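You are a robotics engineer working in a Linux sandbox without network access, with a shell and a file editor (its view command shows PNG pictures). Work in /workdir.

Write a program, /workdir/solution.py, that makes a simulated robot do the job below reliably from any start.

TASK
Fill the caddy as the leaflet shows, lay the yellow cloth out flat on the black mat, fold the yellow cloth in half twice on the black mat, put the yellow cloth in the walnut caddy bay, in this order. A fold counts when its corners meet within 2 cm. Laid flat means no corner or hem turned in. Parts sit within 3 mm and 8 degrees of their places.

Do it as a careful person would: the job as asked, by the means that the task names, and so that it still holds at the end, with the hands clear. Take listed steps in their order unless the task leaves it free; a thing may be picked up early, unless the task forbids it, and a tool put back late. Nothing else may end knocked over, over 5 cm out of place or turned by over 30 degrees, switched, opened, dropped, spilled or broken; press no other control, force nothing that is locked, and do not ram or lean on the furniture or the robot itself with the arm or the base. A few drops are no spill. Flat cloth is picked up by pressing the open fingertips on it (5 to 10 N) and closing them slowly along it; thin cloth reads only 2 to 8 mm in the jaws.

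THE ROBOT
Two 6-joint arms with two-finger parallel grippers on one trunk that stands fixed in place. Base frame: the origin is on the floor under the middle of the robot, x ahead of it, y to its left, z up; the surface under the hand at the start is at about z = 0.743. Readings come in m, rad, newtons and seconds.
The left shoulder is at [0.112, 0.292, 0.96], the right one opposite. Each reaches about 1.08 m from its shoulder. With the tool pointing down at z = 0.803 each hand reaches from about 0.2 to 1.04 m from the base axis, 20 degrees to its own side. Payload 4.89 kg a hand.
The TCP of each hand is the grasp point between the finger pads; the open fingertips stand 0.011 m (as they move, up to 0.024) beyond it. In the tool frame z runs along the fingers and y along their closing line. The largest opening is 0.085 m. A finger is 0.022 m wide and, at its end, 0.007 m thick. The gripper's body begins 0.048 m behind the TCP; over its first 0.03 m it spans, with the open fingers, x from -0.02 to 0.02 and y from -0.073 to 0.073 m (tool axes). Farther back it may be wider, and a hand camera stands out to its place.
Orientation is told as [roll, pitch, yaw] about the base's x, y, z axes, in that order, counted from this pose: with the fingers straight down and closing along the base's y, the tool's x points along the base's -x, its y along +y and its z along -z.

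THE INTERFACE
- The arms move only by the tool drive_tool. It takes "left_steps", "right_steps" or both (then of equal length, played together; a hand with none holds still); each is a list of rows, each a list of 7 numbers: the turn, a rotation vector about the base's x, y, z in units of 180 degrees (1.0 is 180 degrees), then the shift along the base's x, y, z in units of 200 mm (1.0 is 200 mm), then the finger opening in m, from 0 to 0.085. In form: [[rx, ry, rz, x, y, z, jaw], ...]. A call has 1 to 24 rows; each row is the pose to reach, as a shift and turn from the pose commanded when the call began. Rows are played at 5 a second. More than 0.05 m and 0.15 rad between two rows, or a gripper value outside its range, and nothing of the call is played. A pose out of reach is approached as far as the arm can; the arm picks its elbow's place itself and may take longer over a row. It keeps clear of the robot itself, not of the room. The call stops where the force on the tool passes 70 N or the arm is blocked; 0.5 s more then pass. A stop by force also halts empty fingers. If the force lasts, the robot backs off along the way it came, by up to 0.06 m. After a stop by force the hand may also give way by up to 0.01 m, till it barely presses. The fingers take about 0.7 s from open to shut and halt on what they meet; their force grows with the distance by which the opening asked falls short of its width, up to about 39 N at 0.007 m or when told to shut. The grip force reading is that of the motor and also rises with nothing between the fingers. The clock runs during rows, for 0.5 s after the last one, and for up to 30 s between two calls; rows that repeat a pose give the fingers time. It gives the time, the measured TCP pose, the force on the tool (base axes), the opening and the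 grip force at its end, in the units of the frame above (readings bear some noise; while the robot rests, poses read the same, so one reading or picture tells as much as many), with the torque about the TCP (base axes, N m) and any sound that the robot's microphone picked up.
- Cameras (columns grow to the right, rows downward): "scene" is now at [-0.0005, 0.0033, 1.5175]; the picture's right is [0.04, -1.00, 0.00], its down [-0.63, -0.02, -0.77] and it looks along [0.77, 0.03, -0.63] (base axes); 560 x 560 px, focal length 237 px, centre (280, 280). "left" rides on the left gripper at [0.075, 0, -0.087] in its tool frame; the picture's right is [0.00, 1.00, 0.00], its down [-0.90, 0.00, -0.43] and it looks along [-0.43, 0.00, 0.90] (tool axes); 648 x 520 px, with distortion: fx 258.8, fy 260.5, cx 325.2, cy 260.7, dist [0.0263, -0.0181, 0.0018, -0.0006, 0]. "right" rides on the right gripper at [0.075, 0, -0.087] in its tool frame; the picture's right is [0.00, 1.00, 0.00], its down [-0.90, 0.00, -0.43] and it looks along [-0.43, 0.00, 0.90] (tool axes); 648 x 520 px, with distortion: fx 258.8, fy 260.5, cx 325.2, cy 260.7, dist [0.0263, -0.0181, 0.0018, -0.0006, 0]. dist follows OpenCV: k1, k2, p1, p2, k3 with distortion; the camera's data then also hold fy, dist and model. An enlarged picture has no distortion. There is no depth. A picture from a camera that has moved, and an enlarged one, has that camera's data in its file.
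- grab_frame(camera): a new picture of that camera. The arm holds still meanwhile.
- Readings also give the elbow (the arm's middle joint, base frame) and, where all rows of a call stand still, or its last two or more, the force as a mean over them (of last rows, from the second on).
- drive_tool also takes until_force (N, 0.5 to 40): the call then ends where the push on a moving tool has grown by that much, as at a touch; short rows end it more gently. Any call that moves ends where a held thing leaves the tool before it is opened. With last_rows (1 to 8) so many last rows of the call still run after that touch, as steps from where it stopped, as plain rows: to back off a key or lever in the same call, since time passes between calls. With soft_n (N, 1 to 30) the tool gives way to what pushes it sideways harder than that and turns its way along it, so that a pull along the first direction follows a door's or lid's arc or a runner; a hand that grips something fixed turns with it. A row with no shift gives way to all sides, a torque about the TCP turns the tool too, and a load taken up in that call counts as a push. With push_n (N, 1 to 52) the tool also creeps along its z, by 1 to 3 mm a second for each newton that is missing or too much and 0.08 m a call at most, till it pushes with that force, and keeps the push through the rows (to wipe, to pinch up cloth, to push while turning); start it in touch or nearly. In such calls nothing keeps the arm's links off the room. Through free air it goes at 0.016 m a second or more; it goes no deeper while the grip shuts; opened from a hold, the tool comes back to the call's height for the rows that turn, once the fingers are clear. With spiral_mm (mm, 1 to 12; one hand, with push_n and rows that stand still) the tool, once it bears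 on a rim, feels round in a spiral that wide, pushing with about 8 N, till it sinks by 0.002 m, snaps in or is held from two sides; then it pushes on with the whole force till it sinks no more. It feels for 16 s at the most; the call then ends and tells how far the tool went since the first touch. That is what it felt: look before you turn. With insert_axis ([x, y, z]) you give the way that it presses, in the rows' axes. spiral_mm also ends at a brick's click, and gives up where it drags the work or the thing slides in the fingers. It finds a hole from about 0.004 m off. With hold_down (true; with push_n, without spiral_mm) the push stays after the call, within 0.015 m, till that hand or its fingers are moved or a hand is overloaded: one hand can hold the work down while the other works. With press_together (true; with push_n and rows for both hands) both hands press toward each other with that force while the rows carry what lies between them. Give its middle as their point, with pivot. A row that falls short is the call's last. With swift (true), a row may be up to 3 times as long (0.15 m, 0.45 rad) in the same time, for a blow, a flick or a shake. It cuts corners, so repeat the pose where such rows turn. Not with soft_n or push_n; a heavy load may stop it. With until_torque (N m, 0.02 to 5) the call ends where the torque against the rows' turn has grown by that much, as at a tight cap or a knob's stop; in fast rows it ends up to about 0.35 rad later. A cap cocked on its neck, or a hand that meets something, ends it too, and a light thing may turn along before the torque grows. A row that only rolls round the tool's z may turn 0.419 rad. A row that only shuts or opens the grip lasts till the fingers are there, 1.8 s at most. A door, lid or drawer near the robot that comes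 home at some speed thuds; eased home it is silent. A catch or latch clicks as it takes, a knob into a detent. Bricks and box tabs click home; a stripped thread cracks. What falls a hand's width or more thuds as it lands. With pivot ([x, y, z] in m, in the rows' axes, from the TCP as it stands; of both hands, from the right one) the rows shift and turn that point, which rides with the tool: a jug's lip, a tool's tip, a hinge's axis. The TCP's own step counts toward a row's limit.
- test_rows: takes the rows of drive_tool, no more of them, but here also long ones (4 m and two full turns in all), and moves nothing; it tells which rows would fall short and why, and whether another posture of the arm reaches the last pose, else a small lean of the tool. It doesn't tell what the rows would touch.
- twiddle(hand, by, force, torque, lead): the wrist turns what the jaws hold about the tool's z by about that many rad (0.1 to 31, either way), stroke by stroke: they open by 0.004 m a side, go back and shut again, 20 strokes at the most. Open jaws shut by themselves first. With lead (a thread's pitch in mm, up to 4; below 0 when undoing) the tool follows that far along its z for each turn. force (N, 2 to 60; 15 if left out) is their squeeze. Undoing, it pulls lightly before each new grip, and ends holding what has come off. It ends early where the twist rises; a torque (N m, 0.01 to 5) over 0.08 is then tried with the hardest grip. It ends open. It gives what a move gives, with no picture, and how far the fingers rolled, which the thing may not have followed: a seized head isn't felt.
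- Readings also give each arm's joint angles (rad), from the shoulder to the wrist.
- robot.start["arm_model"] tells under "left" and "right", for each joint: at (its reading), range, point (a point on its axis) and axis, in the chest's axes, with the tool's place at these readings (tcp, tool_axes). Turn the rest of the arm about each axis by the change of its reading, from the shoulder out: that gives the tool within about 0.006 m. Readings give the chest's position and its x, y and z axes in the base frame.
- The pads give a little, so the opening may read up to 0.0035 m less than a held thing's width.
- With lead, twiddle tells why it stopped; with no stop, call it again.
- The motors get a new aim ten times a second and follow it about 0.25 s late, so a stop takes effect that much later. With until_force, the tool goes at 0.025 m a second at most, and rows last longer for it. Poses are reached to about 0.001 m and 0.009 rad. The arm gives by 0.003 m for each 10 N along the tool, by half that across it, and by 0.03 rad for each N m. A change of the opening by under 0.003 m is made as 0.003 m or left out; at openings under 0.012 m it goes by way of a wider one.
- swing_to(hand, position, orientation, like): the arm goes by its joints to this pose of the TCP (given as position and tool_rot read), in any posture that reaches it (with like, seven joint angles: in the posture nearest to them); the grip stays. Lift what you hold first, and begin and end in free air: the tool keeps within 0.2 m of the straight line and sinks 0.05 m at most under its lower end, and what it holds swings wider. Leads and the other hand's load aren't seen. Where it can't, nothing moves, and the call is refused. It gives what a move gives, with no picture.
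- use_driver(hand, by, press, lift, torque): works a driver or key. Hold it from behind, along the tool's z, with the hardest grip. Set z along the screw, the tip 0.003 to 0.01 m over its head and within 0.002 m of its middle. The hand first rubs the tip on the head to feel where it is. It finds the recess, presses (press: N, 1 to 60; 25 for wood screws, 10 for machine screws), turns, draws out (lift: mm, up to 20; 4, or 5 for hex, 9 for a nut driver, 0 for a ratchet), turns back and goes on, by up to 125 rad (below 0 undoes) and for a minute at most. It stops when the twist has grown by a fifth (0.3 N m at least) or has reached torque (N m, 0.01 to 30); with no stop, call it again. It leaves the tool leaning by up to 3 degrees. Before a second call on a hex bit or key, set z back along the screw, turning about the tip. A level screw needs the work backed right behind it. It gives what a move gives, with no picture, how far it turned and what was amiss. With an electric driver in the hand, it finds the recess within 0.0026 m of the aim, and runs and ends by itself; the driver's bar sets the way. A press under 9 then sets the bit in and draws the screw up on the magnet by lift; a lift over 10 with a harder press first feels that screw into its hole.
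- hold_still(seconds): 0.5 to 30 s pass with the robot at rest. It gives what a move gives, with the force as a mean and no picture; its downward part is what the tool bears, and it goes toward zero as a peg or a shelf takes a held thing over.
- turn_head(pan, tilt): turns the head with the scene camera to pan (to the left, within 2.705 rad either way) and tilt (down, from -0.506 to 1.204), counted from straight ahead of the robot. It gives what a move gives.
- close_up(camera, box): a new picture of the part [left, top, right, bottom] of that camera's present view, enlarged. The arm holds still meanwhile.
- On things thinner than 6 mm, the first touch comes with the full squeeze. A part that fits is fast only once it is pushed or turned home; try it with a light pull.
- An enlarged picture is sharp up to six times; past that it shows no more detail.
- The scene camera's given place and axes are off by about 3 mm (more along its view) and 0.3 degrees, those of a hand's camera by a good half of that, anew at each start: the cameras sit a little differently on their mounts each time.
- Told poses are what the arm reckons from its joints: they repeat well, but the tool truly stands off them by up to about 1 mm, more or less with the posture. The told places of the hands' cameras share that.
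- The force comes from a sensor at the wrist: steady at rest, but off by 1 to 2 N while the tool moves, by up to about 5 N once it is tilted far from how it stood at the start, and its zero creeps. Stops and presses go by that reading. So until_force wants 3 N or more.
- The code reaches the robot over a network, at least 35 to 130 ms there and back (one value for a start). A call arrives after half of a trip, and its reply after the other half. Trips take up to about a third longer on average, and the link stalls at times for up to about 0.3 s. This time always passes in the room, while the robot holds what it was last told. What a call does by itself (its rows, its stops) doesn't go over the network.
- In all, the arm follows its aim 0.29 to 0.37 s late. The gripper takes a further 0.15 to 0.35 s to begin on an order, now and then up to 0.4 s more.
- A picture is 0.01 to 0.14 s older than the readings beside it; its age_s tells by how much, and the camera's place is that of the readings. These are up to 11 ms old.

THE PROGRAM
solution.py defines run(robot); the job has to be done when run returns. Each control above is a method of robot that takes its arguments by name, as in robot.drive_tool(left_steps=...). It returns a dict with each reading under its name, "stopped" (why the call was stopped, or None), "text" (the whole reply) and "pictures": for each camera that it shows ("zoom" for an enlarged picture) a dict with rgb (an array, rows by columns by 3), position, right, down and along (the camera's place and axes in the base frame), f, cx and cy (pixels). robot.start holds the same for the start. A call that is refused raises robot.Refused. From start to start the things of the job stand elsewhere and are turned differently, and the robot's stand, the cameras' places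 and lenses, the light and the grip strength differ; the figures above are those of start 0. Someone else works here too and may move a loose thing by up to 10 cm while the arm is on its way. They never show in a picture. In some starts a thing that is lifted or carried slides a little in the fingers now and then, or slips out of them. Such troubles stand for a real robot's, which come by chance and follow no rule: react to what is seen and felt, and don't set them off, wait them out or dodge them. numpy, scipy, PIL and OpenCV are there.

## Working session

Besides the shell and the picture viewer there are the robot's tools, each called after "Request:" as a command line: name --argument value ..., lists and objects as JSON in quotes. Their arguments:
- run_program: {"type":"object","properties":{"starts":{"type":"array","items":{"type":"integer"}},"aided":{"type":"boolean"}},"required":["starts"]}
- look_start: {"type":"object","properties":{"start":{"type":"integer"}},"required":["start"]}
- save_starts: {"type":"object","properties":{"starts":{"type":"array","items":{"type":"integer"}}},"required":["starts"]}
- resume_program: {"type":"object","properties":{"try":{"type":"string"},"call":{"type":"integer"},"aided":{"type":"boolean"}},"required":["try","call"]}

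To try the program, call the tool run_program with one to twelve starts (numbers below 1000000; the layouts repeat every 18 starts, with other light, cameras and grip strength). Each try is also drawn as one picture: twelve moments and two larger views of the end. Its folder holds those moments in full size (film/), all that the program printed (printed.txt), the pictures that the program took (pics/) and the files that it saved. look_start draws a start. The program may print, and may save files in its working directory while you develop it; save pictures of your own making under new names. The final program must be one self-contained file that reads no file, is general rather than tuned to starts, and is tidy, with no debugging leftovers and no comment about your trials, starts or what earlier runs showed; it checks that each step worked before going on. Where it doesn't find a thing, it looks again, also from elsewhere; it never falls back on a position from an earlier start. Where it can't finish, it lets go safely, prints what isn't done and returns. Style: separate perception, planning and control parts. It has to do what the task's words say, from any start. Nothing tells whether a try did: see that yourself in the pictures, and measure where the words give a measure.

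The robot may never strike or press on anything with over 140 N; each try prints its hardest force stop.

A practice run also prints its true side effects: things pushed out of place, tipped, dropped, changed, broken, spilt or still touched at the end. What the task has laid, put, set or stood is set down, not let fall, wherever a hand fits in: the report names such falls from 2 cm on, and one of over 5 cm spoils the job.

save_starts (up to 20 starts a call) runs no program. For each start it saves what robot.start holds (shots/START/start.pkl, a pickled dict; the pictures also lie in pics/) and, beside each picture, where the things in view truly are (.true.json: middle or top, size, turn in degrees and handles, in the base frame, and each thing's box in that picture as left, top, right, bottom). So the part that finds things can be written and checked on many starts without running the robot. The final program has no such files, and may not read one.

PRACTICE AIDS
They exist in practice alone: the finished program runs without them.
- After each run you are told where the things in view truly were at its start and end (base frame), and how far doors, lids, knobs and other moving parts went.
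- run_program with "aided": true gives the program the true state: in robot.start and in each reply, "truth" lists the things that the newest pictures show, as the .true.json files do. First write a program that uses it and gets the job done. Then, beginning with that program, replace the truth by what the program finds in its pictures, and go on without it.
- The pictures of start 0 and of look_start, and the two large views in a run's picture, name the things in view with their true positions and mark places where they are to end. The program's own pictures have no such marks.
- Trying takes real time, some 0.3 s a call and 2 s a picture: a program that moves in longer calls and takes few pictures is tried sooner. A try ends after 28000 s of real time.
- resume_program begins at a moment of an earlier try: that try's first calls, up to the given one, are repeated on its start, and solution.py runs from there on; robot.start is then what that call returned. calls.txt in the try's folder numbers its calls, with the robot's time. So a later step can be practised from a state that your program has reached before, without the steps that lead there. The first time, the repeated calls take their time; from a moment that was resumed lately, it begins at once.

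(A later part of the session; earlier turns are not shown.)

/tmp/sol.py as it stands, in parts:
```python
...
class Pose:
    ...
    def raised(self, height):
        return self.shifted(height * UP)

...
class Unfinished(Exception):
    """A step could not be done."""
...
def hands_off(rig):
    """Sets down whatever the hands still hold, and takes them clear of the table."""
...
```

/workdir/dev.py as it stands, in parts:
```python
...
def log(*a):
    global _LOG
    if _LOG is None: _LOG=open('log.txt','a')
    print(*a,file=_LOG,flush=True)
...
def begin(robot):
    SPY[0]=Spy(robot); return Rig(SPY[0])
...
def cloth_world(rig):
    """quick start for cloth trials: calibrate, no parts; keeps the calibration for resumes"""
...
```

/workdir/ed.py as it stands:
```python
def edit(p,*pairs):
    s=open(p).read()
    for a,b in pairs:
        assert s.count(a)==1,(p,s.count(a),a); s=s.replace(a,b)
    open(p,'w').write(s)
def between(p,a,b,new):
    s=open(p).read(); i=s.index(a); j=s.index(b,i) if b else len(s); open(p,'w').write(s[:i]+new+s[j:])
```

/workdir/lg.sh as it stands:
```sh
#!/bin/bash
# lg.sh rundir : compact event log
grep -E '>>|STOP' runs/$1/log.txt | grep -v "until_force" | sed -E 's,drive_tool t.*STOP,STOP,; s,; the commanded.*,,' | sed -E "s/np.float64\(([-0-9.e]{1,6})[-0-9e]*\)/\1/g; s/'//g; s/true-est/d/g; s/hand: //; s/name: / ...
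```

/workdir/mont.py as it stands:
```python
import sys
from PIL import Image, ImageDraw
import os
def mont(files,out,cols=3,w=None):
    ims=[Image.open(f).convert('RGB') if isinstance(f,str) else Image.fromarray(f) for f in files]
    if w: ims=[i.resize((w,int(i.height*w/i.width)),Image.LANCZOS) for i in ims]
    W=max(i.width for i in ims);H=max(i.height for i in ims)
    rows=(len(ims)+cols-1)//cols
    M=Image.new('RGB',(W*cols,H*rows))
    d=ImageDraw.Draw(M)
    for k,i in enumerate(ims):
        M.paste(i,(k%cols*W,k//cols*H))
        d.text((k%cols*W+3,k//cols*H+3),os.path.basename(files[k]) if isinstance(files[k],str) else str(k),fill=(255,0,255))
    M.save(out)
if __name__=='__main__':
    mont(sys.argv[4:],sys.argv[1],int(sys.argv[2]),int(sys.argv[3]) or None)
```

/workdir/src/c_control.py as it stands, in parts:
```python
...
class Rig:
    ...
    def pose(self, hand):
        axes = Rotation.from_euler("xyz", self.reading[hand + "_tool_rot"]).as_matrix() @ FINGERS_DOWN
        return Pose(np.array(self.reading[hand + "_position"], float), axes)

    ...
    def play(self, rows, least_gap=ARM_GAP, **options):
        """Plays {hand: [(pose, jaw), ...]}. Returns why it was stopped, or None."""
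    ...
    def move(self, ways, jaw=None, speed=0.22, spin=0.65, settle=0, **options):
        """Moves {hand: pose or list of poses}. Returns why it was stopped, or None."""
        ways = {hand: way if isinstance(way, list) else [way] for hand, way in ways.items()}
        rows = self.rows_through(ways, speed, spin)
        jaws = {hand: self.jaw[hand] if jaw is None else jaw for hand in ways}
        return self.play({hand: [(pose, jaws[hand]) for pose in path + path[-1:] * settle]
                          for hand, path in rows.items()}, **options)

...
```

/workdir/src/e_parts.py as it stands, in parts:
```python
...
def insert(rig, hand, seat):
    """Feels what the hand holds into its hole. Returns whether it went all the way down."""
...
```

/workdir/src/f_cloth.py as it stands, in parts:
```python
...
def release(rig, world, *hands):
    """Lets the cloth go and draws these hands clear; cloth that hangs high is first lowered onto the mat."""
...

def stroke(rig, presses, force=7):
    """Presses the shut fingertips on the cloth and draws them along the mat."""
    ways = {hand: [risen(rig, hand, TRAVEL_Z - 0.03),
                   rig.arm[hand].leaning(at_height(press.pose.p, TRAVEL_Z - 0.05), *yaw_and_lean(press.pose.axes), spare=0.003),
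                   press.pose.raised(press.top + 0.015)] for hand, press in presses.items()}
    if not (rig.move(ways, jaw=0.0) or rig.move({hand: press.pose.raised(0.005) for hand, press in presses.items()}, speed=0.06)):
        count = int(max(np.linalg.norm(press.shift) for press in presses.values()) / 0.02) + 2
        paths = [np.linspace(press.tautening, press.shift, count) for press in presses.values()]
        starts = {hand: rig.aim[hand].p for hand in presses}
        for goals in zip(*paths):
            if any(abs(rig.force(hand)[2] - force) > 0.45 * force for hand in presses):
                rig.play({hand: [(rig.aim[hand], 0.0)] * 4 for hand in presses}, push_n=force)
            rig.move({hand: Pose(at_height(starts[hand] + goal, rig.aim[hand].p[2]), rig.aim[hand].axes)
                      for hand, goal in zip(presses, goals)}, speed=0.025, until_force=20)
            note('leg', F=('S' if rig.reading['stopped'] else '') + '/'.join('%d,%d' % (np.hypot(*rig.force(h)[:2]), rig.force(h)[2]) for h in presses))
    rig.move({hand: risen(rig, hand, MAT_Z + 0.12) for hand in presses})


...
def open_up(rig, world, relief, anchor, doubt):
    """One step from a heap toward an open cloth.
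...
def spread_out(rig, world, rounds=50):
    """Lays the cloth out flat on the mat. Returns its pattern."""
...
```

```bash
cd /workdir; grep -n "STOP" runs/071_start121/log.txt runs/071_start116/log.txt | grep -v "as much as was aske" | sed -E "s/ real [0-9.]+//; s/runs.071_//; s/log.txt:[0-9]+://; s/drive_tool //; s/, /,/g; s/EXTRA.*//" | cut -c1-330; ./lg.sh 071_start121 150 | grep -E '^[0-9]+ (kite|pair|hem|stroke|flat)|^stretched|^script' | sed -E 's/\[\] //; s/\{//; s/\}//' | awk '{printf "%s | ", $0} NR%3==0{print ""}' | head -20
```

```text
start121/#177 t=299.4 {} | right n=19 [0.6203,-0.091,0.8336] [0.002,0.005,0.349] w=0.0144 g=2.0 F=[0.5,0.4,-0.8] STOP stopped in row 5 (right hand): the held thing left the tool; the commanded pose is now the 
start121/#438 t=744.0 {} | right n=16 [0.6111,-0.3115,0.8405] [-0.012,0.002,0.002] w=0.0 g=32.5 F=[0.3,0.7,-1.9] STOP stopped in row 12 (right hand): the held thing left the tool; the commanded pose is now th 
start121/#656 t=1208.7 {} | left n=5 [0.6114,0.1999,0.7951] [-0.005,-0.003,-1.551] w=0.0 g=31.5 F=[0.7,0.0,-0.7] | right n=5 [0.615,-0.0659,0.7944] [0.007,0.007,1.594] w=0.0016 g=39.7 F=[0.5,0.4,-1.3] STOP stopped in row 5 (left hand): the held thing left the tool; the commanded pose is now the  
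start121/#667 t=1232.3 {'push_n': 7} | left n=13 [0.6205,0.1947,0.7691] [-0.007,-0.002,-1.571] w=0.0131 g=1.0 F=[-0.2,-0.8,2.7] | right n=13 [0.6213,-0.066,0.7693] [0.002,0.002,1.569] w=0.0109 g=0.2 F=[0.0,-0.1,2.0] STOP stopped in row 9 (right hand): the held thing left the tool; the commanded pose is now the 
start121/#689 t=1286.5 {'push_n': 7} | left n=13 [0.6409,0.1966,0.7693] [0.002,0.002,-1.677] w=0.0144 g=0.6 F=[0.2,-0.2,1.5] | right n=13 [0.6188,-0.0709,0.7695] [0.0,0.0,1.726] w=0.0144 g=0.1 F=[1.6,0.0,0.6] STOP stopped in row 9 (right hand): the held thing left the tool; the commanded pose is now the 
start121/#773 t=1469.2 {} | left n=9 [0.6963,0.2105,1.0004] [0.002,0.004,-1.534] w=0.0 g=32.1 F=[0.4,0.0,-0.2] | right n=9 [0.7032,-0.0556,0.9978] [0.005,-0.007,1.615] w=0.0016 g=40.0 F=[-1.0,3.8,-5.0] STOP stopped in row 8 (left hand): the held thing left the tool; the commanded pose is now the  
start121/#775 t=1475.8 {} | right n=15 [0.704,0.2088,1.1846] [0.106,-0.42,0.36] w=0.0 g=31.8 F=[0.2,1.3,-1.0] STOP stopped in row 15 (right hand): the held thing left the tool; the commanded pose is now th 
start121/#785 t=1500.0 {} | left n=23 [0.5299,0.1445,0.9711] [-0.005,0.0,-0.245] w=0.0 g=30.9 F=[1.1,0.5,-0.8] STOP stopped in row 5 (left hand): the held thing left the tool; the commanded pose is now the  
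start121/#795 t=1524.8 {} | right n=18 [0.6574,0.1124,1.1016] [-0.023,-0.128,0.866] w=0.0 g=32.1 F=[0.8,0.9,-0.7] STOP stopped in row 10 (right hand): the held thing left the tool; the commanded pose is now th 
start121/#805 t=1552.4 {} | left n=17 [0.5469,0.1556,0.9463] [0.001,-0.009,-1.411] w=0.0 g=32.8 F=[0.7,0.2,-0.8] STOP stopped in row 4 (left hand): the held thing left the tool; the commanded pose is now the  
start121/#814 t=1577.8 {} | left n=17 [0.5564,0.1703,0.9404] [0.003,0.003,-0.644] w=0.0 g=32.3 F=[0.3,0.5,-0.9] STOP stopped in row 4 (left hand): the held thing left the tool; the commanded pose is now the  
start121/#823 t=1597.7 {} | left n=17 [0.5355,0.1868,0.9469] [-0.009,0.0,-1.836] w=0.0 g=25.5 F=[0.2,-0.1,-0.6] STOP stopped in row 4 (left hand): the held thing left the tool; the commanded pose is now the  
start121/#836 t=1620.0 {} | left n=17 [0.5594,0.196,0.9539] [0.002,0.002,-2.386] w=0.0 g=32.0 F=[-0.1,0.1,-0.7] STOP stopped in row 5 (left hand): the held thing left the tool; the commanded pose is now the  
start121/#850 t=1654.7 {} | right n=24 [0.578,0.192,0.9056] [0.003,0.0,0.384] w=0.0 g=0.0 F=[0.5,0.0,-1.5] STOP stopped in row 3 (right hand): the held thing left the tool; the commanded pose is now the 
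start121/#860 t=1683.5 {} | left n=19 [0.5675,0.1695,0.9715] [0.004,0.0,-1.386] w=0.0 g=31.6 F=[0.7,0.3,-0.1] STOP stopped in row 5 (left hand): the held thing left the tool; the commanded pose is now the  
start121/#869 t=1704.1 {} | left n=17 [0.5414,0.1847,0.9151] [0.006,0.0,0.232] w=0.0 g=32.1 F=[0.2,0.2,0.0] STOP stopped in row 4 (left hand): the held thing left the tool; the commanded pose is now the  
start121/#883 t=1737.9 {} | right n=24 [0.5646,0.1949,0.9436] [0.002,-0.005,0.604] w=0.0 g=32.0 F=[1.0,0.5,-1.5] STOP stopped in row 4 (right hand): the held thing left the tool; the commanded pose is now the 
start121/#893 t=1767.5 {} | left n=24 [0.6121,0.086,1.0151] [-0.03,0.024,-2.072] w=0.0 g=27.4 F=[0.0,0.6,0.0] STOP stopped in row 8 (left hand): the force on the tool passed its limit at 70 N (the readings 
start121/#902 t=1793.9 {} | left n=24 [0.6835,0.0236,1.0962] [0.0,0.0,-0.969] w=0.0 g=0.0 F=[0.3,-0.1,-0.4] STOP stopped in row 14 (left hand): the held thing left the tool; the commanded pose is now the 
start121/#911 t=1821.5 {} | right n=5 [0.5965,0.0641,0.795] [-0.005,0.0,0.499] w=0.0 g=32.5 F=[1.2,0.1,-1.2] STOP stopped in row 5 (right hand): the held thing left the tool; the commanded pose is now the 
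start121/#924 t=1855.6 {} | right n=16 [0.625,0.1065,1.0991] [0.068,-0.105,0.129] w=0.0 g=32.3 F=[0.9,0.4,-0.8] STOP stopped in row 10 (right hand): the held thing left the tool; the commanded pose is now th 
start121/#935 t=1884.2 {} | right n=15 [0.63,0.1382,1.1188] [-0.178,-0.077,1.789] w=0.0013 g=0.3 F=[0.2,0.4,-0.5] STOP stopped in row 10 (right hand): the held thing left the tool; the commanded pose is now th 
start121/#947 t=1923.7 {} | right n=19 [0.6969,0.2011,1.1401] [0.079,-0.344,0.435] w=0.0 g=32.3 F=[0.3,1.2,1.0] STOP stopped in row 18 (right hand): the force on the tool passed its limit at 70 N (the readin 
start121/#957 t=1949.4 {} | left n=24 [0.7306,0.0347,1.1307] [0.088,-0.077,-1.422] w=0.0 g=32.2 F=[0.3,0.6,-0.7] STOP stopped in row 16 (left hand): the held thing left the tool; the commanded pose is now the 
start121/#970 t=1973.4 {} | left n=24 [0.7313,0.1307,1.0719] [0.005,-0.005,-0.421] w=0.0 g=32.1 F=[0.2,0.0,-0.7] STOP stopped in row 9 (left hand): the held thing left the tool; the commanded pose is now the  
start121/#980 t=1998.4 {} | right n=15 [0.5841,0.1425,0.9334] [-0.007,0.002,1.237] w=0.0 g=0.1 F=[1.1,0.0,-0.4] STOP stopped in row 4 (right hand): the held thing left the tool; the commanded pose is now the 
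start121/#990 t=2023.4 {} | left n=24 [0.6936,0.0446,1.097] [0.019,-0.044,-0.861] w=0.0 g=31.8 F=[0.4,0.4,-0.6] STOP stopped in row 14 (left hand): the held thing left the tool; the commanded pose is now the 
start121/#1000 t=2051.5 {} | right n=21 [0.7017,0.2091,1.1827] [0.174,-0.403,0.215] w=0.0 g=25.9 F=[1.0,1.1,-0.1] STOP stopped in row 21 (right hand): the held thing left the tool; the commanded pose is now th 
start121/#1032 t=2121.4 {} | left n=23 [0.6451,0.0592,1.0722] [0.007,0.002,-1.888] w=0.0 g=31.7 F=[0.5,0.6,-0.6] STOP stopped in row 8 (left hand): the held thing left the tool; the commanded pose is now the  
start121/#1056 t=2185.3 {} | left n=17 [0.5467,0.135,0.9131] [-0.002,-0.005,0.395] w=0.0 g=0.1 F=[-0.3,0.2,-0.8] STOP stopped in row 4 (left hand): the held thing left the tool; the commanded pose is now the  
start121/#1066 t=2209.7 {} | right n=16 [0.5947,-0.0146,1.0265] [0.019,0.014,1.009] w=0.0 g=31.9 F=[1.2,-0.2,-0.9] STOP stopped in row 9 (right hand): the force on the tool passed its limit at 70 N (the reading 
start121/#1075 t=2235.2 {} | left n=5 [0.5543,0.154,0.7972] [0.002,0.002,-1.057] w=0.0 g=19.4 F=[-0.3,0.2,-0.9] STOP stopped in row 5 (left hand): the held thing left the tool; the commanded pose is now the  
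start121/#1088 t=2260.9 {} | right n=20 [0.5548,0.1346,0.9504] [-0.003,-0.004,0.576] w=0.0 g=24.5 F=[1.6,0.3,-1.4] STOP stopped in row 5 (right hand): the held thing left the tool; the commanded pose is now the 
start121/#1099 t=2290.1 {} | right n=20 [0.5408,0.1391,0.9835] [-0.002,-0.005,0.754] w=0.0 g=32.0 F=[1.6,0.6,-1.2] STOP stopped in row 5 (right hand): the held thing left the tool; the commanded pose is now the 
start121/#1110 t=2324.0 {} | right n=22 [0.6836,0.1783,1.0802] [-0.105,-0.068,1.578] w=0.0 g=28.1 F=[1.0,0.8,-0.5] STOP stopped in row 9 (right hand): the held thing left the tool; the commanded pose is now the 
start121/#1120 t=2352.5 {} | left n=16 [0.5547,0.1526,0.9617] [0.003,-0.002,-1.171] w=0.0 g=32.0 F=[0.7,0.3,-1.1] STOP stopped in row 5 (left hand): the held thing left the tool; the commanded pose is now the  
start121/#1130 t=2386.0 {} | right n=18 [0.5473,0.1289,0.953] [-0.003,0.0,0.908] w=0.0 g=31.6 F=[1.5,0.1,-0.5] STOP stopped in row 5 (right hand): the held thing left the tool; the commanded pose is now the 
start121/#1141 t=2415.4 {} | right n=19 [0.5261,0.1373,0.9535] [0.002,-0.002,0.555] w=0.0 g=32.2 F=[1.5,0.8,-1.2] STOP stopped in row 5 (right hand): the held thing left the tool; the commanded pose is now the 
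start116/#665 t=1345.6 {} | left n=5 [0.5486,0.0995,0.7922] [-0.009,-0.003,-1.567] w=0.0 g=19.5 F=[0.3,0.0,-0.9] | right n=5 [0.5492,-0.1725,0.7933] [0.003,-0.002,1.571] w=0.0 g=12.7 F=[-1.8,-0.1,0.0] STOP stopped in row 5 (right hand): the held thing left the tool; the commanded pose is now the 
start116/#676 t=1369.5 {'push_n': 7} | left n=13 [0.5495,0.0986,0.7697] [0.018,-0.003,-1.571] w=0.0125 g=1.1 F=[1.6,0.3,1.2] | right n=13 [0.5491,-0.1703,0.7705] [-0.018,0.003,1.571] w=0.0127 g=0.6 F=[-1.7,-0.3,2.0] STOP stopped in row 9 (right hand): the held thing left the tool; the commanded pose is now the 
start116/#725 t=1461.2 {'push_n': 7} | left n=4 [0.656,-0.1652,0.7678] [-0.007,0.0,-1.559] w=0.0 g=20.7 F=[0.2,0.2,1.2] | right n=4 [0.3909,-0.1657,0.7692] [0.002,0.002,1.459] w=0.0 g=20.9 F=[-2.1,-1.0,0.3] STOP stopped in row 3 (right hand): the force on the tool passed its limit at 70 N (the reading 
69 kite 0.18 cost: None @ 531 | 70 kite 0.29 cost: None @ 546 | 71 pair 0.38 cost: 7.3 @ 563 | 
stretched span: 0.205, w: [0.0019, 0.0019], way: -1, steps: True | 72 pair 0.61 cost: 11.3 @ 581 | stretched span: 0.189, w: [0.0024, 0.0019], way: 1, steps: True | 
73 stroke 0.72 gaps: [60, 89, 89, 11] @ 599 | 74 stroke 0.8 gaps: [34, 76, 76, 8] @ 620 | 75 hem 0.8 cost: 3.5 @ 637 | 
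stretched span: 0.254, w: [0.0019, 0.0019], way: -1, steps: True | 76 hem 0.78 cost: 4.6 @ 652 | 77 hem 0.74 cost: 6.5 @ 664 | 
78 hem 0.74 cost: 7.0 @ 675 | 79 pair 0.71 cost: 8.9 @ 686 | 80 pair 0.7 cost: 9.5 @ 698 | 
stretched span: 0.278, w: [0.0019, 0.0019], way: -1, steps: True | 81 stroke 0.81 gaps: [53, 11, 50, 61] @ 716 | 82 stroke 0.92 gaps: [9, 15, 26, 31] @ 731 | 
83 stroke 0.96 gaps: [9, 16, 16, 13] @ 744 | 84 stroke 0.99 gaps: [9, 4, 14, 14] @ 756 | 85 hem 0.99 cost: 2.2 @ 768 | 
script step: 0, stopped: stopped in row 8 (left hand): the held thing left the tool | 86 kite 0.2 cost: None @ 780 | 87 kite 0.2 cost: None @ 789 | 
88 kite 0.21 cost: None @ 800 | 89 kite 0.22 cost: None @ 809 | 90 kite 0.26 cost: None @ 818 | 
91 kite 0.28 cost: None @ 831 | 92 kite 0.28 cost: None @ 844 | 93 kite 0.25 cost: None @ 855 | 
94 kite 0.29 cost: None @ 864 | 95 kite 0.28 cost: None @ 877 | 96 kite 0.28 cost: None @ 888 | 
97 kite 0.28 cost: None @ 897 | 98 kite 0.19 cost: None @ 906 | 99 kite 0.21 cost: None @ 918 | 
100 kite 0.21 cost: None @ 929 | 101 kite 0.24 cost: None @ 941 | 102 kite 0.25 cost: None @ 952 | 
103 kite 0.33 cost: None @ 965 | 104 kite 0.28 cost: None @ 974 | 105 kite 0.29 cost: None @ 985 | 
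106 kite 0.23 cost: None @ 994 | 107 kite 0.37 cost: None @ 1009 | 108 kite 0.31 cost: None @ 1024 | 
109 kite 0.36 cost: None @ 1036 | 110 kite 0.3 cost: None @ 1047 | 111 kite 0.26 cost: None @ 1060 | 
112 kite 0.24 cost: None @ 1071 | 113 kite 0.24 cost: None @ 1082 | 114 kite 0.27 cost: None @ 1093 | 
115 kite 0.25 cost: None @ 1104 | 116 kite 0.25 cost: None @ 1115 | 117 kite 0.27 cost: None @ 1124 | 
118 kite 0.29 cost: None @ 1135 | 
```

```bash
cd /workdir; python3 mont.py pics/m.png 6 260 $(ls runs/071_start121/v0*.png | head -24)
```

```text
(no output)
```

View /workdir/pics/m.png

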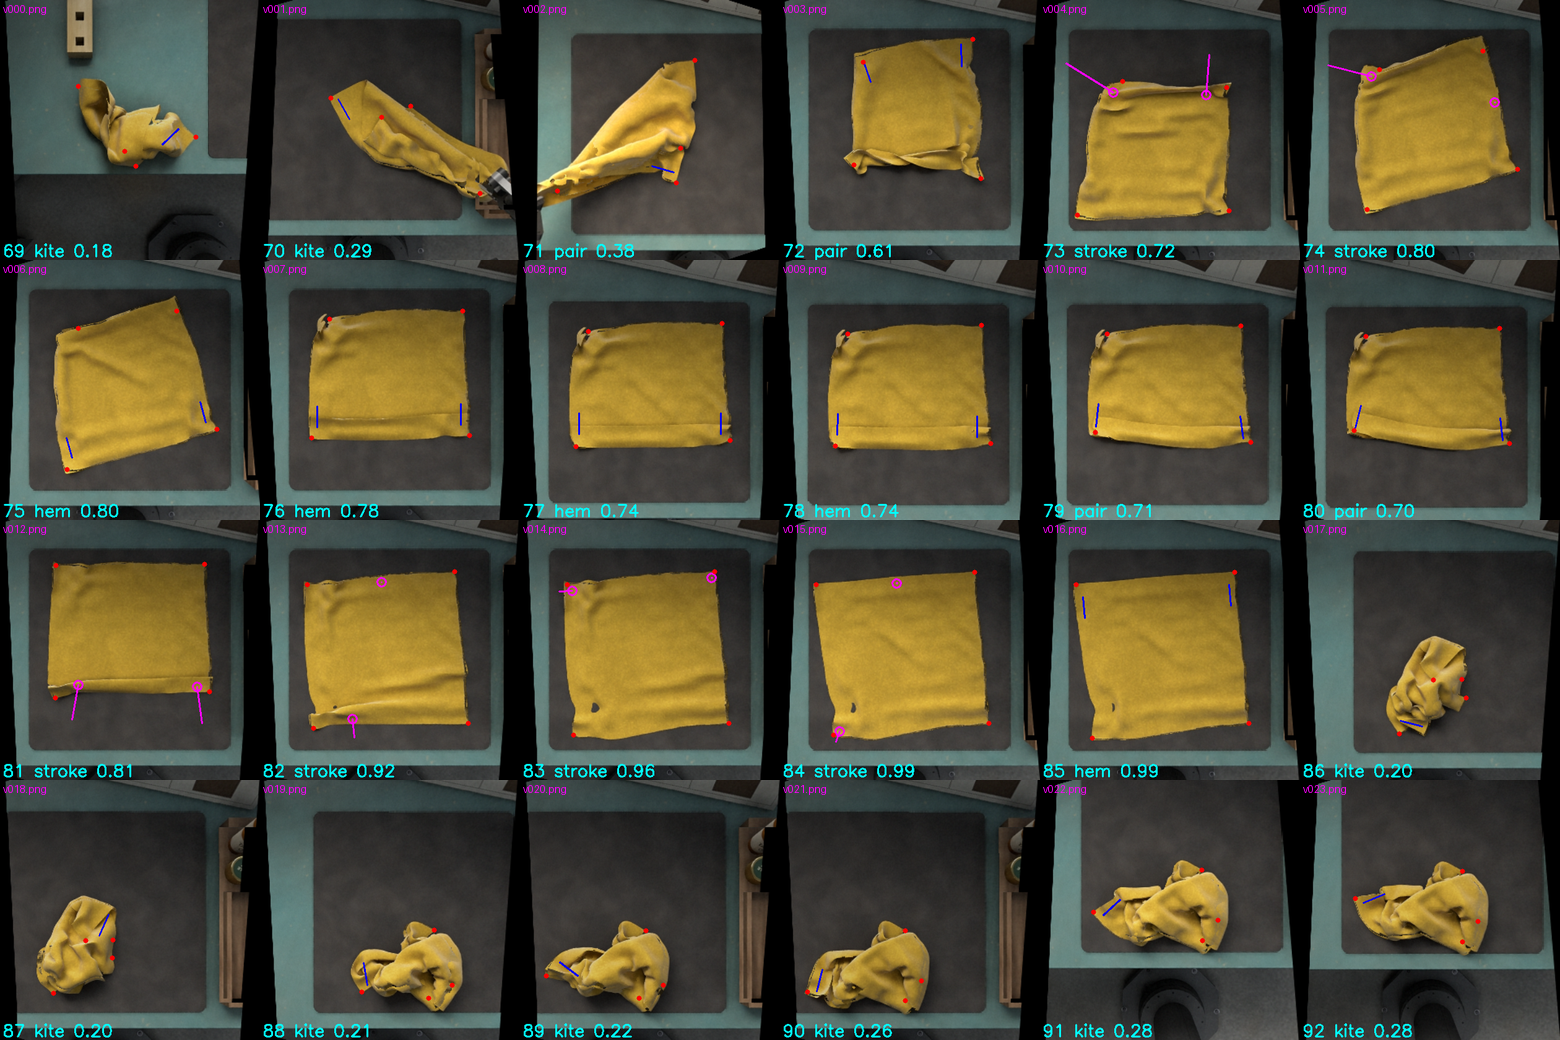

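```bash
cd /workdir; cat > legs.py <<'EOF'
import sys,re,glob
for r in sorted(glob.glob('runs/'+sys.argv[1]+'*')):
    out=''; on=False
    for l in open(r+'/log.txt'):
        m=re.match(r'>> (\d+) (stroke|folded) (\S+)',l)
        if m: out+=f'\n {m[1]} {m[3]}:'; on=True
        elif re.match(r'>> \d+ \w+ \d',l) or l.startswith('>> plough'): on=False
        elif on and l.startswith('#') and ('push_n' in l or 'until_force' in l):
            F=re.findall(r'\[[-\d.]+, [-\d.]+, ([\d.]+)\] \[[^]]*\] w=(\S+) g=\S+ F=\[([-\d.]+), ([-\d.]+), ([-\d.]+)\]',l)
            out+=' '+('P' if 'push_n' in l else '')+('!' if 'STOP' in l else '')+'/'.join('%.0f@%.1f%s'%(float(f[4]),(float(f[0])-0.767)*1000,'w' if float(f[1])>0 else '') for f in F)
    print(r,re.sub(r'\n \d+ [\d.]+:(?=\n|$)','',out))
EOF
python3 legs.py 071
```

```text
runs/071_start111 
 83 0.82: P7@1.8/8@2.0 7@1.8/6@1.9 4@1.5/5@1.6 5@0.9/5@1.1 4@1.1/3@1.1 P7@1.1/6@1.1 5@1.0/5@0.8
 84 0.99: P8@1.0/8@0.9 8@1.0/9@1.1 9@1.0/7@0.9 9@1.1/6@0.9
 86 0.25: P8@1.8w
 87 0.26: P5@5.7 6@5.6 5@5.5 6@5.8 6@5.6
 93 0.86: P6@1.2/7@8.2 7@1.0/0@5.3 P6@1.0/9@0.8 6@1.1/8@1.1 6@1.1/9@0.7 8@1.1/9@0.9
 94 0.99: P3@1.1/24@0.9 !2@1.1/2@1.1 P2@1.1/5@1.1 !8@1.0/2@1.1 P2@1.1/26@0.9 5@1.1/19@0.9
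 96 0.25: P2@3.2 2@3.2 P4@2.7 4@2.7
 97 0.26: P2@3.1 2@3.1 P4@2.8 6@2.8
 98 0.26: P1@3.6 1@4.0 P4@2.9 5@2.9
 110 0.8: P7@2.0/7@2.0 7@2.0/6@1.9 6@1.1/6@1.8 6@1.0/6@0.8 5@1.0/5@1.0 7@0.9/5@0.7
 111 1.01: P7@1.1/5@1.4 8@1.0/11@1.3 P7@1.0/7@1.3 7@1.0/7@1.0
 113 0.26: P7@1.6w
 114 0.25: P4@5.8 4@5.8 5@5.5 5@5.9 5@5.7
 115 0.25: P4@5.7 4@5.7 3@6.0
 116 0.25: P4@5.9 3@6.1 3@6.1
runs/071_start116 
 54 0.81: P3@1.6/6@3.2 3@1.3/5@3.1 P6@1.2/7@3.0 3@-0.2/8@3.3 P9@-0.2/8@3.2 7@-0.2/8@3.0 8@-0.4/8@3.1 7@-0.4/9@3.2
 55 0.86: P3@0.9/7@5.1 !2@1.0/4@5.4 P6@0.9/7@5.1 8@1.0/1@2.9 P9@1.0/8@0.2 8@0.9/7@0.3 8@0.6/9@0.1 8@1.0/8@0.2 8@0.9/8@0.3
 57 0.82: P8@1.2/8@2.0 6@1.5/7@2.1 !3@1.0/7@1.8 P6@1.0/7@1.8 !4@1.0/6@1.8 P6@1.0/9@1.7 !5@1.0/5@1.7 !3@1.0/6@1.7
 58 0.91: P7@0.8/5@1.7 7@1.0/4@1.7 !2@1.0/4@1.9 P6@0.9/6@1.9 !1@1.0/4@1.8 P6@0.9/6@1.8 !3@0.8/3@1.8
 59 1.01: P5@0.6/2@2.3 !1@0.8/2@2.2 P8@0.6/1@2.3 !1@0.8/1@2.2
 61 0.82: P4@1.5/2@2.6 !1@1.9/3@2.3 P5@1.4/3@2.3 5@1.0/4@1.6 6@0.9/4@1.8 P5@1.1/5@1.7 !17@0.8/3@2.3 P21@0.8/1@1.9 !0@1.4/5@1.5
 62 0.92: P1@1.9/4@1.6 0@1.1/1@2.4 P1@2.0/20@1.3 !2@1.1/2@2.3 P-0@1.3/1@2.1 !1@0.9/1@1.8 P1@1.0/2@2.1 !2@0.8/1@1.9
 64 0.82: P1@1.2/2@2.5 !0@1.3/2@2.2 P-0@1.3/1@2.1 !3@0.9/2@1.7 P20@0.8/1@2.5 !1@1.5/20@1.6 P3@1.0/1@2.2 !3@1.0/2@2.0 P48@0.7/2@1.9 !7@0.8/2@1.8
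 69 0.76: P9@1.8/6@2.3 8@1.7/4@2.5 !2@1.2/2@1.9 P6@1.0/8@1.8 !5@0.5/4@1.7 P7@0.5/8@1.7 !5@1.0/4@1.4 !3@0.9/3@0.7 P8@0.9/6@0.6 !2@0.8/6@0.9
 70 0.84: P9@0.9/7@1.7 6@0.8/5@1.6 !0@1.2/3@1.8 P7@1.0/8@1.8 !4@0.9/5@1.7 P6@0.9/9@1.6 !3@0.9/4@1.9 P6@0.9/8@1.8 6@1.0/10@1.7
 71 1.02: P7@0.7/3@2.9 !0@1.1/-0@2.1 P!1@0.8/0@2.2 2@0.7/1@1.8
 73 0.26: P7@2.9w
 74 0.26: P0@5.5 !5@8.6w 9@8.3w P4@8.8w 6@8.5w 6@8.8w
runs/071_start117 
runs/071_start121 
 73 0.72: P7@2.2/7@0.5 -0@-0.8/6@0.7 P6@-0.9/8@0.6 8@-0.6/10@0.7 !4@-0.8/2@0.6 P8@-0.8/8@0.5 !4@-0.8/3@0.5 P7@-0.8/7@0.4 !5@-0.8/1@0.7 P8@-0.8/6@0.6 !6@-0.9/4@0.4 P6@-0.9/7@0.4 6@-1.1/8@0.5
 74 0.8: P8@11.1/8@0.6 7@11.1/9@0.6 0@8.0/9@0.6 P8@1.9/6@0.6 4@-0.7/6@0.6 4@-0.7/7@0.6 P7@-0.8/6@0.6 6@-0.8/7@0.7 5@-0.7/6@0.7
 81 0.81: P9@1.1/8@1.4 6@1.3/7@1.8 5@1.2/6@1.2 6@1.3/4@0.8 P8@1.3/8@0.7 8@1.3/8@0.7 6@0.6/6@0.7
 82 0.92: P5@0.6/8@0.6 !3@0.5/-0@0.8 P10@0.3/7@0.6 7@0.5/9@0.4 7@0.5/8@0.4
 83 0.96: P8@0.4/8@0.6 9@0.4/8@0.6 8@0.4/8@0.6 8@0.6/7@0.6
 84 0.99: P8@0.3/7@0.7 8@0.3/7@0.7 9@0.2/5@0.7 8@0.2/5@0.8
```

```bash
cd /workdir; cat > /tmp/t4.py <<'EOF'
import sys,re,glob,numpy as np
rows=[]
for r in sorted(glob.glob('/workdir/runs/071*')+glob.glob('/workdir/runs/069*')):
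    on=None; first=True
    for l in open(r+'/log.txt'):
        m=re.match(r'>> (\d+) (stroke) (\S+)',l)
        if m: on=(r[-8:],m[1],m[3]); D={}; rows.append((on,D))
        elif re.match(r'>> \d+ \w+ \d',l): on=None
        elif on and l.startswith('#') and ('push_n' in l or 'until_force' in l):
            for h,p,rot,w,g,F in re.findall(r'(left|right) n=\d+ (\[[^]]*\]) (\[[^]]*\]) w=(\S+) g=(\S+) F=(\[[^]]*\])',l):
                D.setdefault(h,[]).append(('push_n' in l,eval(p),eval(rot),eval(F),(h+' hand') in l.split('STOP')[-1] and 'STOP' in l,float(g)))
for on,D in rows:
    if not on[0].endswith(('116','111','121')): continue
    s=''
    for h,v in D.items():
        p,rot=v[0][1],v[0][2]; d=np.array(v[-1][1])-p
        s+=f" | {h[0]} {p[0]:.2f},{p[1]:.2f} yaw{rot[2]:+.1f} ln{np.hypot(*rot[:2]):.2f} d{d[0]*1000:.0f},{d[1]*1000:.0f} g{v[0][5]:.0f} {'!'*sum(x[4] for x in v)}"
    print(on[0][-3:],on[1],s)
EOF
python3 /tmp/t4.py
```

```text
111 83  | l 0.60,0.10 yaw-1.8 ln0.00 d-57,13 g24  | r 0.60,-0.11 yaw+1.7 ln0.00 d-70,-8 g26 
111 84  | l 0.81,0.14 yaw-1.6 ln0.00 d1,0 g27  | r 0.56,0.14 yaw+1.6 ln0.00 d-21,2 g26 
111 93  | l 0.74,0.13 yaw-1.1 ln0.01 d37,18 g27  | r 0.71,-0.09 yaw+0.6 ln0.00 d34,-44 g26 
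111 94  | l 0.51,0.13 yaw+0.0 ln0.00 d-1,26 g25 ! | r 0.50,-0.12 yaw-0.0 ln0.01 d-0,-1 g26 !
111 110  | l 0.73,0.14 yaw-1.5 ln0.00 d72,7 g26  | r 0.73,-0.11 yaw-1.7 ln0.01 d75,-6 g27 
111 111  | l 0.79,-0.13 yaw-1.6 ln0.00 d0,-0 g26  | r 0.52,-0.11 yaw+1.3 ln0.00 d-16,4 g26 
116 54  | l 0.45,0.08 yaw-2.0 ln0.01 d-58,29 g21  | r 0.45,-0.14 yaw+1.7 ln0.00 d-60,-8 g21 
116 55  | l 0.46,0.09 yaw-1.9 ln0.00 d-79,29 g20 ! | r 0.37,-0.14 yaw+1.5 ln0.00 d-45,4 g21 
116 57  | l 0.58,0.09 yaw-1.4 ln0.01 d38,7 g21  | r 0.59,-0.16 yaw-1.7 ln0.00 d40,-7 g20 !!!!
116 58  | l 0.61,0.09 yaw-1.4 ln0.00 d34,8 g21  | r 0.61,-0.15 yaw+1.4 ln0.00 d35,-6 g21 !!!
116 59  | l 0.64,-0.17 yaw-1.3 ln0.00 d0,0 g20  | r 0.38,-0.17 yaw+1.6 ln0.01 d-0,0 g19 !!
116 61  | l 0.43,0.09 yaw-1.7 ln0.01 d-35,9 g20 !! | r 0.44,-0.15 yaw+1.7 ln0.01 d-37,-5 g21 !
116 62  | l 0.40,0.08 yaw-1.8 ln0.01 d1,6 g21  | r 0.40,-0.16 yaw+1.8 ln0.01 d-1,-4 g21 !!!
116 64  | l 0.43,0.08 yaw-1.8 ln0.01 d-0,-0 g21 !!! | r 0.42,-0.15 yaw+1.6 ln0.00 d-1,-0 g21 !!
116 69  | l 0.57,0.08 yaw-1.4 ln0.00 d37,11 g21  | r 0.58,-0.15 yaw+1.4 ln0.01 d39,-10 g21 !!!!!
116 70  | l 0.61,0.10 yaw-1.3 ln0.01 d42,11 g21  | r 0.60,-0.14 yaw+1.5 ln0.00 d69,-7 g21 !!!
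116 71  | l 0.66,-0.17 yaw-1.6 ln0.01 d2,-1 g21  | r 0.39,-0.17 yaw+1.5 ln0.00 d-15,2 g22 !!
121 73  | l 0.73,0.17 yaw-0.6 ln0.00 d51,87 g23 !!!! | r 0.73,-0.00 yaw+1.5 ln0.00 d71,-6 g32 
121 74  | l 0.76,0.17 yaw-0.3 ln0.01 d21,80 g32  | r 0.71,-0.06 yaw-0.2 ln0.01 d1,1 g32 
121 81  | l 0.60,0.16 yaw-1.7 ln0.01 d-64,11 g26  | r 0.59,-0.06 yaw+1.7 ln0.01 d-68,-8 g32 
121 82  | l 0.53,0.14 yaw-1.5 ln0.01 d-33,-4 g31 ! | r 0.78,0.08 yaw+1.4 ln0.01 d1,1 g32 
121 83  | l 0.77,0.21 yaw+0.0 ln0.01 d2,21 g27  | r 0.79,-0.05 yaw+0.1 ln0.00 d-0,0 g32 
121 84  | l 0.78,0.09 yaw-1.9 ln0.00 d0,-0 g29  | r 0.51,0.20 yaw+1.2 ln0.00 d-16,5 g32 
```

```bash
cd /workdir; python3 - <<'EOF'
from ed import *
edit('src/f_cloth.py',("def stroke(rig, presses, force=7):","def stroke(rig, presses, force=7, jaw=0.008):"),("rig.move(ways, jaw=0.0) or rig.move({hand: press.pose.raised(0.005)","rig.move(ways, jaw=jaw) or rig.move({hand: press.pose.raised(0.005)"),
("rig.play({hand: [(rig.aim[hand], 0.0)] * 4 for hand in presses}, push_n=force)","rig.play({hand: [(rig.aim[hand], jaw)] * 4 for hand in presses}, push_n=force)"))
EOF
cat > solution.py <<'EOF'
import sys; sys.path.insert(0,'/workdir')
import dev
from dev import *
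def run(robot):
    g=begin(robot); w=cloth_world(g); s0=dev.stroke; V=itertools.cycle([(7,0.008),(4,0.008),(4,0.0)]); v=[None]
    def stroke(rig,presses):
        log('>> variant',v[0]); s0(rig,presses,*v[0])
        if SPY[0].n>400: raise Unfinished('enough')
    dev.stroke=stroke
    try:
        while SPY[0].n<370:
            v[0]=next(V)
            try: p=spread_out(g,w,9)
            except Unfinished as e:
                if 'enough' in str(e): break
                release(g,w,*HANDS); continue
            open_up(g,w,p.relief,None,np.zeros(2))
    finally: hands_off(g)
EOF
sed -i "s/        elif re.match(r'>> \\\\d+ \\\\w+ \\\\d',l)/        elif l.startswith('>> variant'): out+=l[10:].strip()\n&/" legs.py; grep -c variant legs.py
```

```text
1
```

Request:
run_program --starts '[116,121]' --aided true

```text
start 116: the program ran to its end; ended at 879 s after 373 calls; force stops 0; side effects: none; picture: runs/072_start116/film.png
truly, at the start (base frame, m): table oil bottle middle [0.582, 0.193, 0.784], turned -130.0 degrees; wood soap bottle middle [0.822, 0.211, 0.78], turned -160.0 degrees; touch up pen middle [0.672, 0.354, 0.792], turned -78.0 degrees; cork block middle [0.798, 0.331, 0.763], turned -123.0 degrees; wax tin middle [0.746, 0.197, 0.758], turned -132.0 degrees; wax applicator middle [0.789, 0.426, 0.765], turned -138.0 degrees; filler stick middle [0.712, 0.256, 0.766], turned -99.0 degrees; filler stick middle [0.671, 0.19, 0.766], turned 4.0 degrees; filler stick middle [0.579, 0.269, 0.766], turned 42.0 degrees; yellow cloth middle [0.397, 0.36, 0.76], its own corners [[0.347, 0.349, 0.741], [0.418, 0.287, 0.741], [0.34, 0.303, 0.752], [0.419, 0.488, 0.741]], 24% lying open; black mat top [0.512, -0.035, 0.743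], turned -90.0 degrees; walnut caddy bay top [0.451, -0.355, 0.746], turned -90.0 degrees; leaflet middle [0.828, -0.119, 0.873], turned -97.0 degrees; pen holder middle [0.607, 0.341, 0.752], turned -78.0 degrees; walnut caddy middle [0.507, -0.355, 0.757], turned -90.0 degrees
truly, at the end (base frame, m): table oil bottle middle [0.582, 0.193, 0.784], turned -130.0 degrees; wood soap bottle middle [0.822, 0.211, 0.78], turned -160.0 degrees; touch up pen middle [0.672, 0.354, 0.792], turned -78.0 degrees; cork block middle [0.798, 0.331, 0.763], turned -123.0 degrees; wax tin middle [0.746, 0.197, 0.758], turned -132.0 degrees; wax applicator middle [0.789, 0.426, 0.765], turned -138.0 degrees; filler stick middle [0.712, 0.256, 0.766], turned -99.0 degrees; filler stick middle [0.671, 0.19, 0.766], turned 4.0 degrees; filler stick middle [0.579, 0.269, 0.766], turned 42.0 degrees; yellow cloth middle [0.524, -0.037, 0.747], its own corners [[0.657, -0.184, 0.746], [0.427, -0.181, 0.748], [0.422, 0.112, 0.744], [0.658, 0.107, 0.75]], 79% lying open; black mat top [0.512, -0.035, 0.743], turned -90.0 degrees; walnut caddy bay top [0.451, -0.355, 0.746], turned -90.0 degrees; walnut caddy middle [0.507, -0.355, 0.757], turned -90.0 degrees; pen holder middle [0.607, 0.341, 0.752], turned -78.0 degrees

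start 121: the program ran to its end; ended at 862 s after 408 calls; force stops 0; side effects: none; picture: runs/072_start121/film.png
truly, at the start (base frame, m): table oil bottle middle [0.806, 0.398, 0.784], turned 175.0 degrees; wood soap bottle middle [0.734, 0.57, 0.78], turned -69.0 degrees; touch up pen middle [0.813, 0.485, 0.792], turned -90.0 degrees; cork block middle [0.884, 0.395, 0.763], turned 134.0 degrees; wax tin middle [0.637, 0.567, 0.758], turned 62.0 degrees; wax applicator middle [0.817, 0.3, 0.765], turned -113.0 degrees; filler stick middle [0.646, 0.339, 0.766], turned -9.0 degrees; filler stick middle [0.616, 0.393, 0.766], turned 82.0 degrees; filler stick middle [0.859, 0.456, 0.766], turned -36.0 degrees; yellow cloth middle [0.529, 0.392, 0.763], its own corners [[0.49, 0.405, 0.742], [0.516, 0.273, 0.741], [0.462, 0.384, 0.749], [0.61, 0.49, 0.741]], 21% lying open; black mat top [0.662, 0.065, 0.743], turned -90.0 degrees; walnut caddy bay top [0.601, -0.255, 0.746], turned -90.0 degrees; pen holder middle [0.747, 0.485, 0.752], turned -90.0 degrees; walnut caddy middle [0.657, -0.255, 0.757], turned -90.0 degrees
truly, at the end (base frame, m): table oil bottle middle [0.806, 0.398, 0.784], turned 175.0 degrees; wood soap bottle middle [0.734, 0.57, 0.78], turned -69.0 degrees; touch up pen middle [0.813, 0.485, 0.792], turned -90.0 degrees; cork block middle [0.884, 0.395, 0.763], turned 134.0 degrees; wax tin middle [0.637, 0.567, 0.758], turned 62.0 degrees; wax applicator middle [0.817, 0.3, 0.765], turned -113.0 degrees; filler stick middle [0.646, 0.339, 0.766], turned -9.0 degrees; filler stick middle [0.616, 0.393, 0.766], turned 82.0 degrees; filler stick middle [0.859, 0.456, 0.766], turned -36.0 degrees; yellow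 cloth middle [0.672, 0.063, 0.746], its own corners [[0.807, 0.202, 0.746], [0.573, 0.211, 0.744], [0.571, -0.083, 0.745], [0.798, -0.052, 0.744]], 76% lying open; black mat top [0.662, 0.065, 0.743], turned -90.0 degrees; walnut caddy bay top [0.601, -0.255, 0.746], turned -90.0 degrees; pen holder middle [0.747, 0.485, 0.752], turned -90.0 degrees; walnut caddy middle [0.657, -0.255, 0.757], turned -90.0 degrees
```

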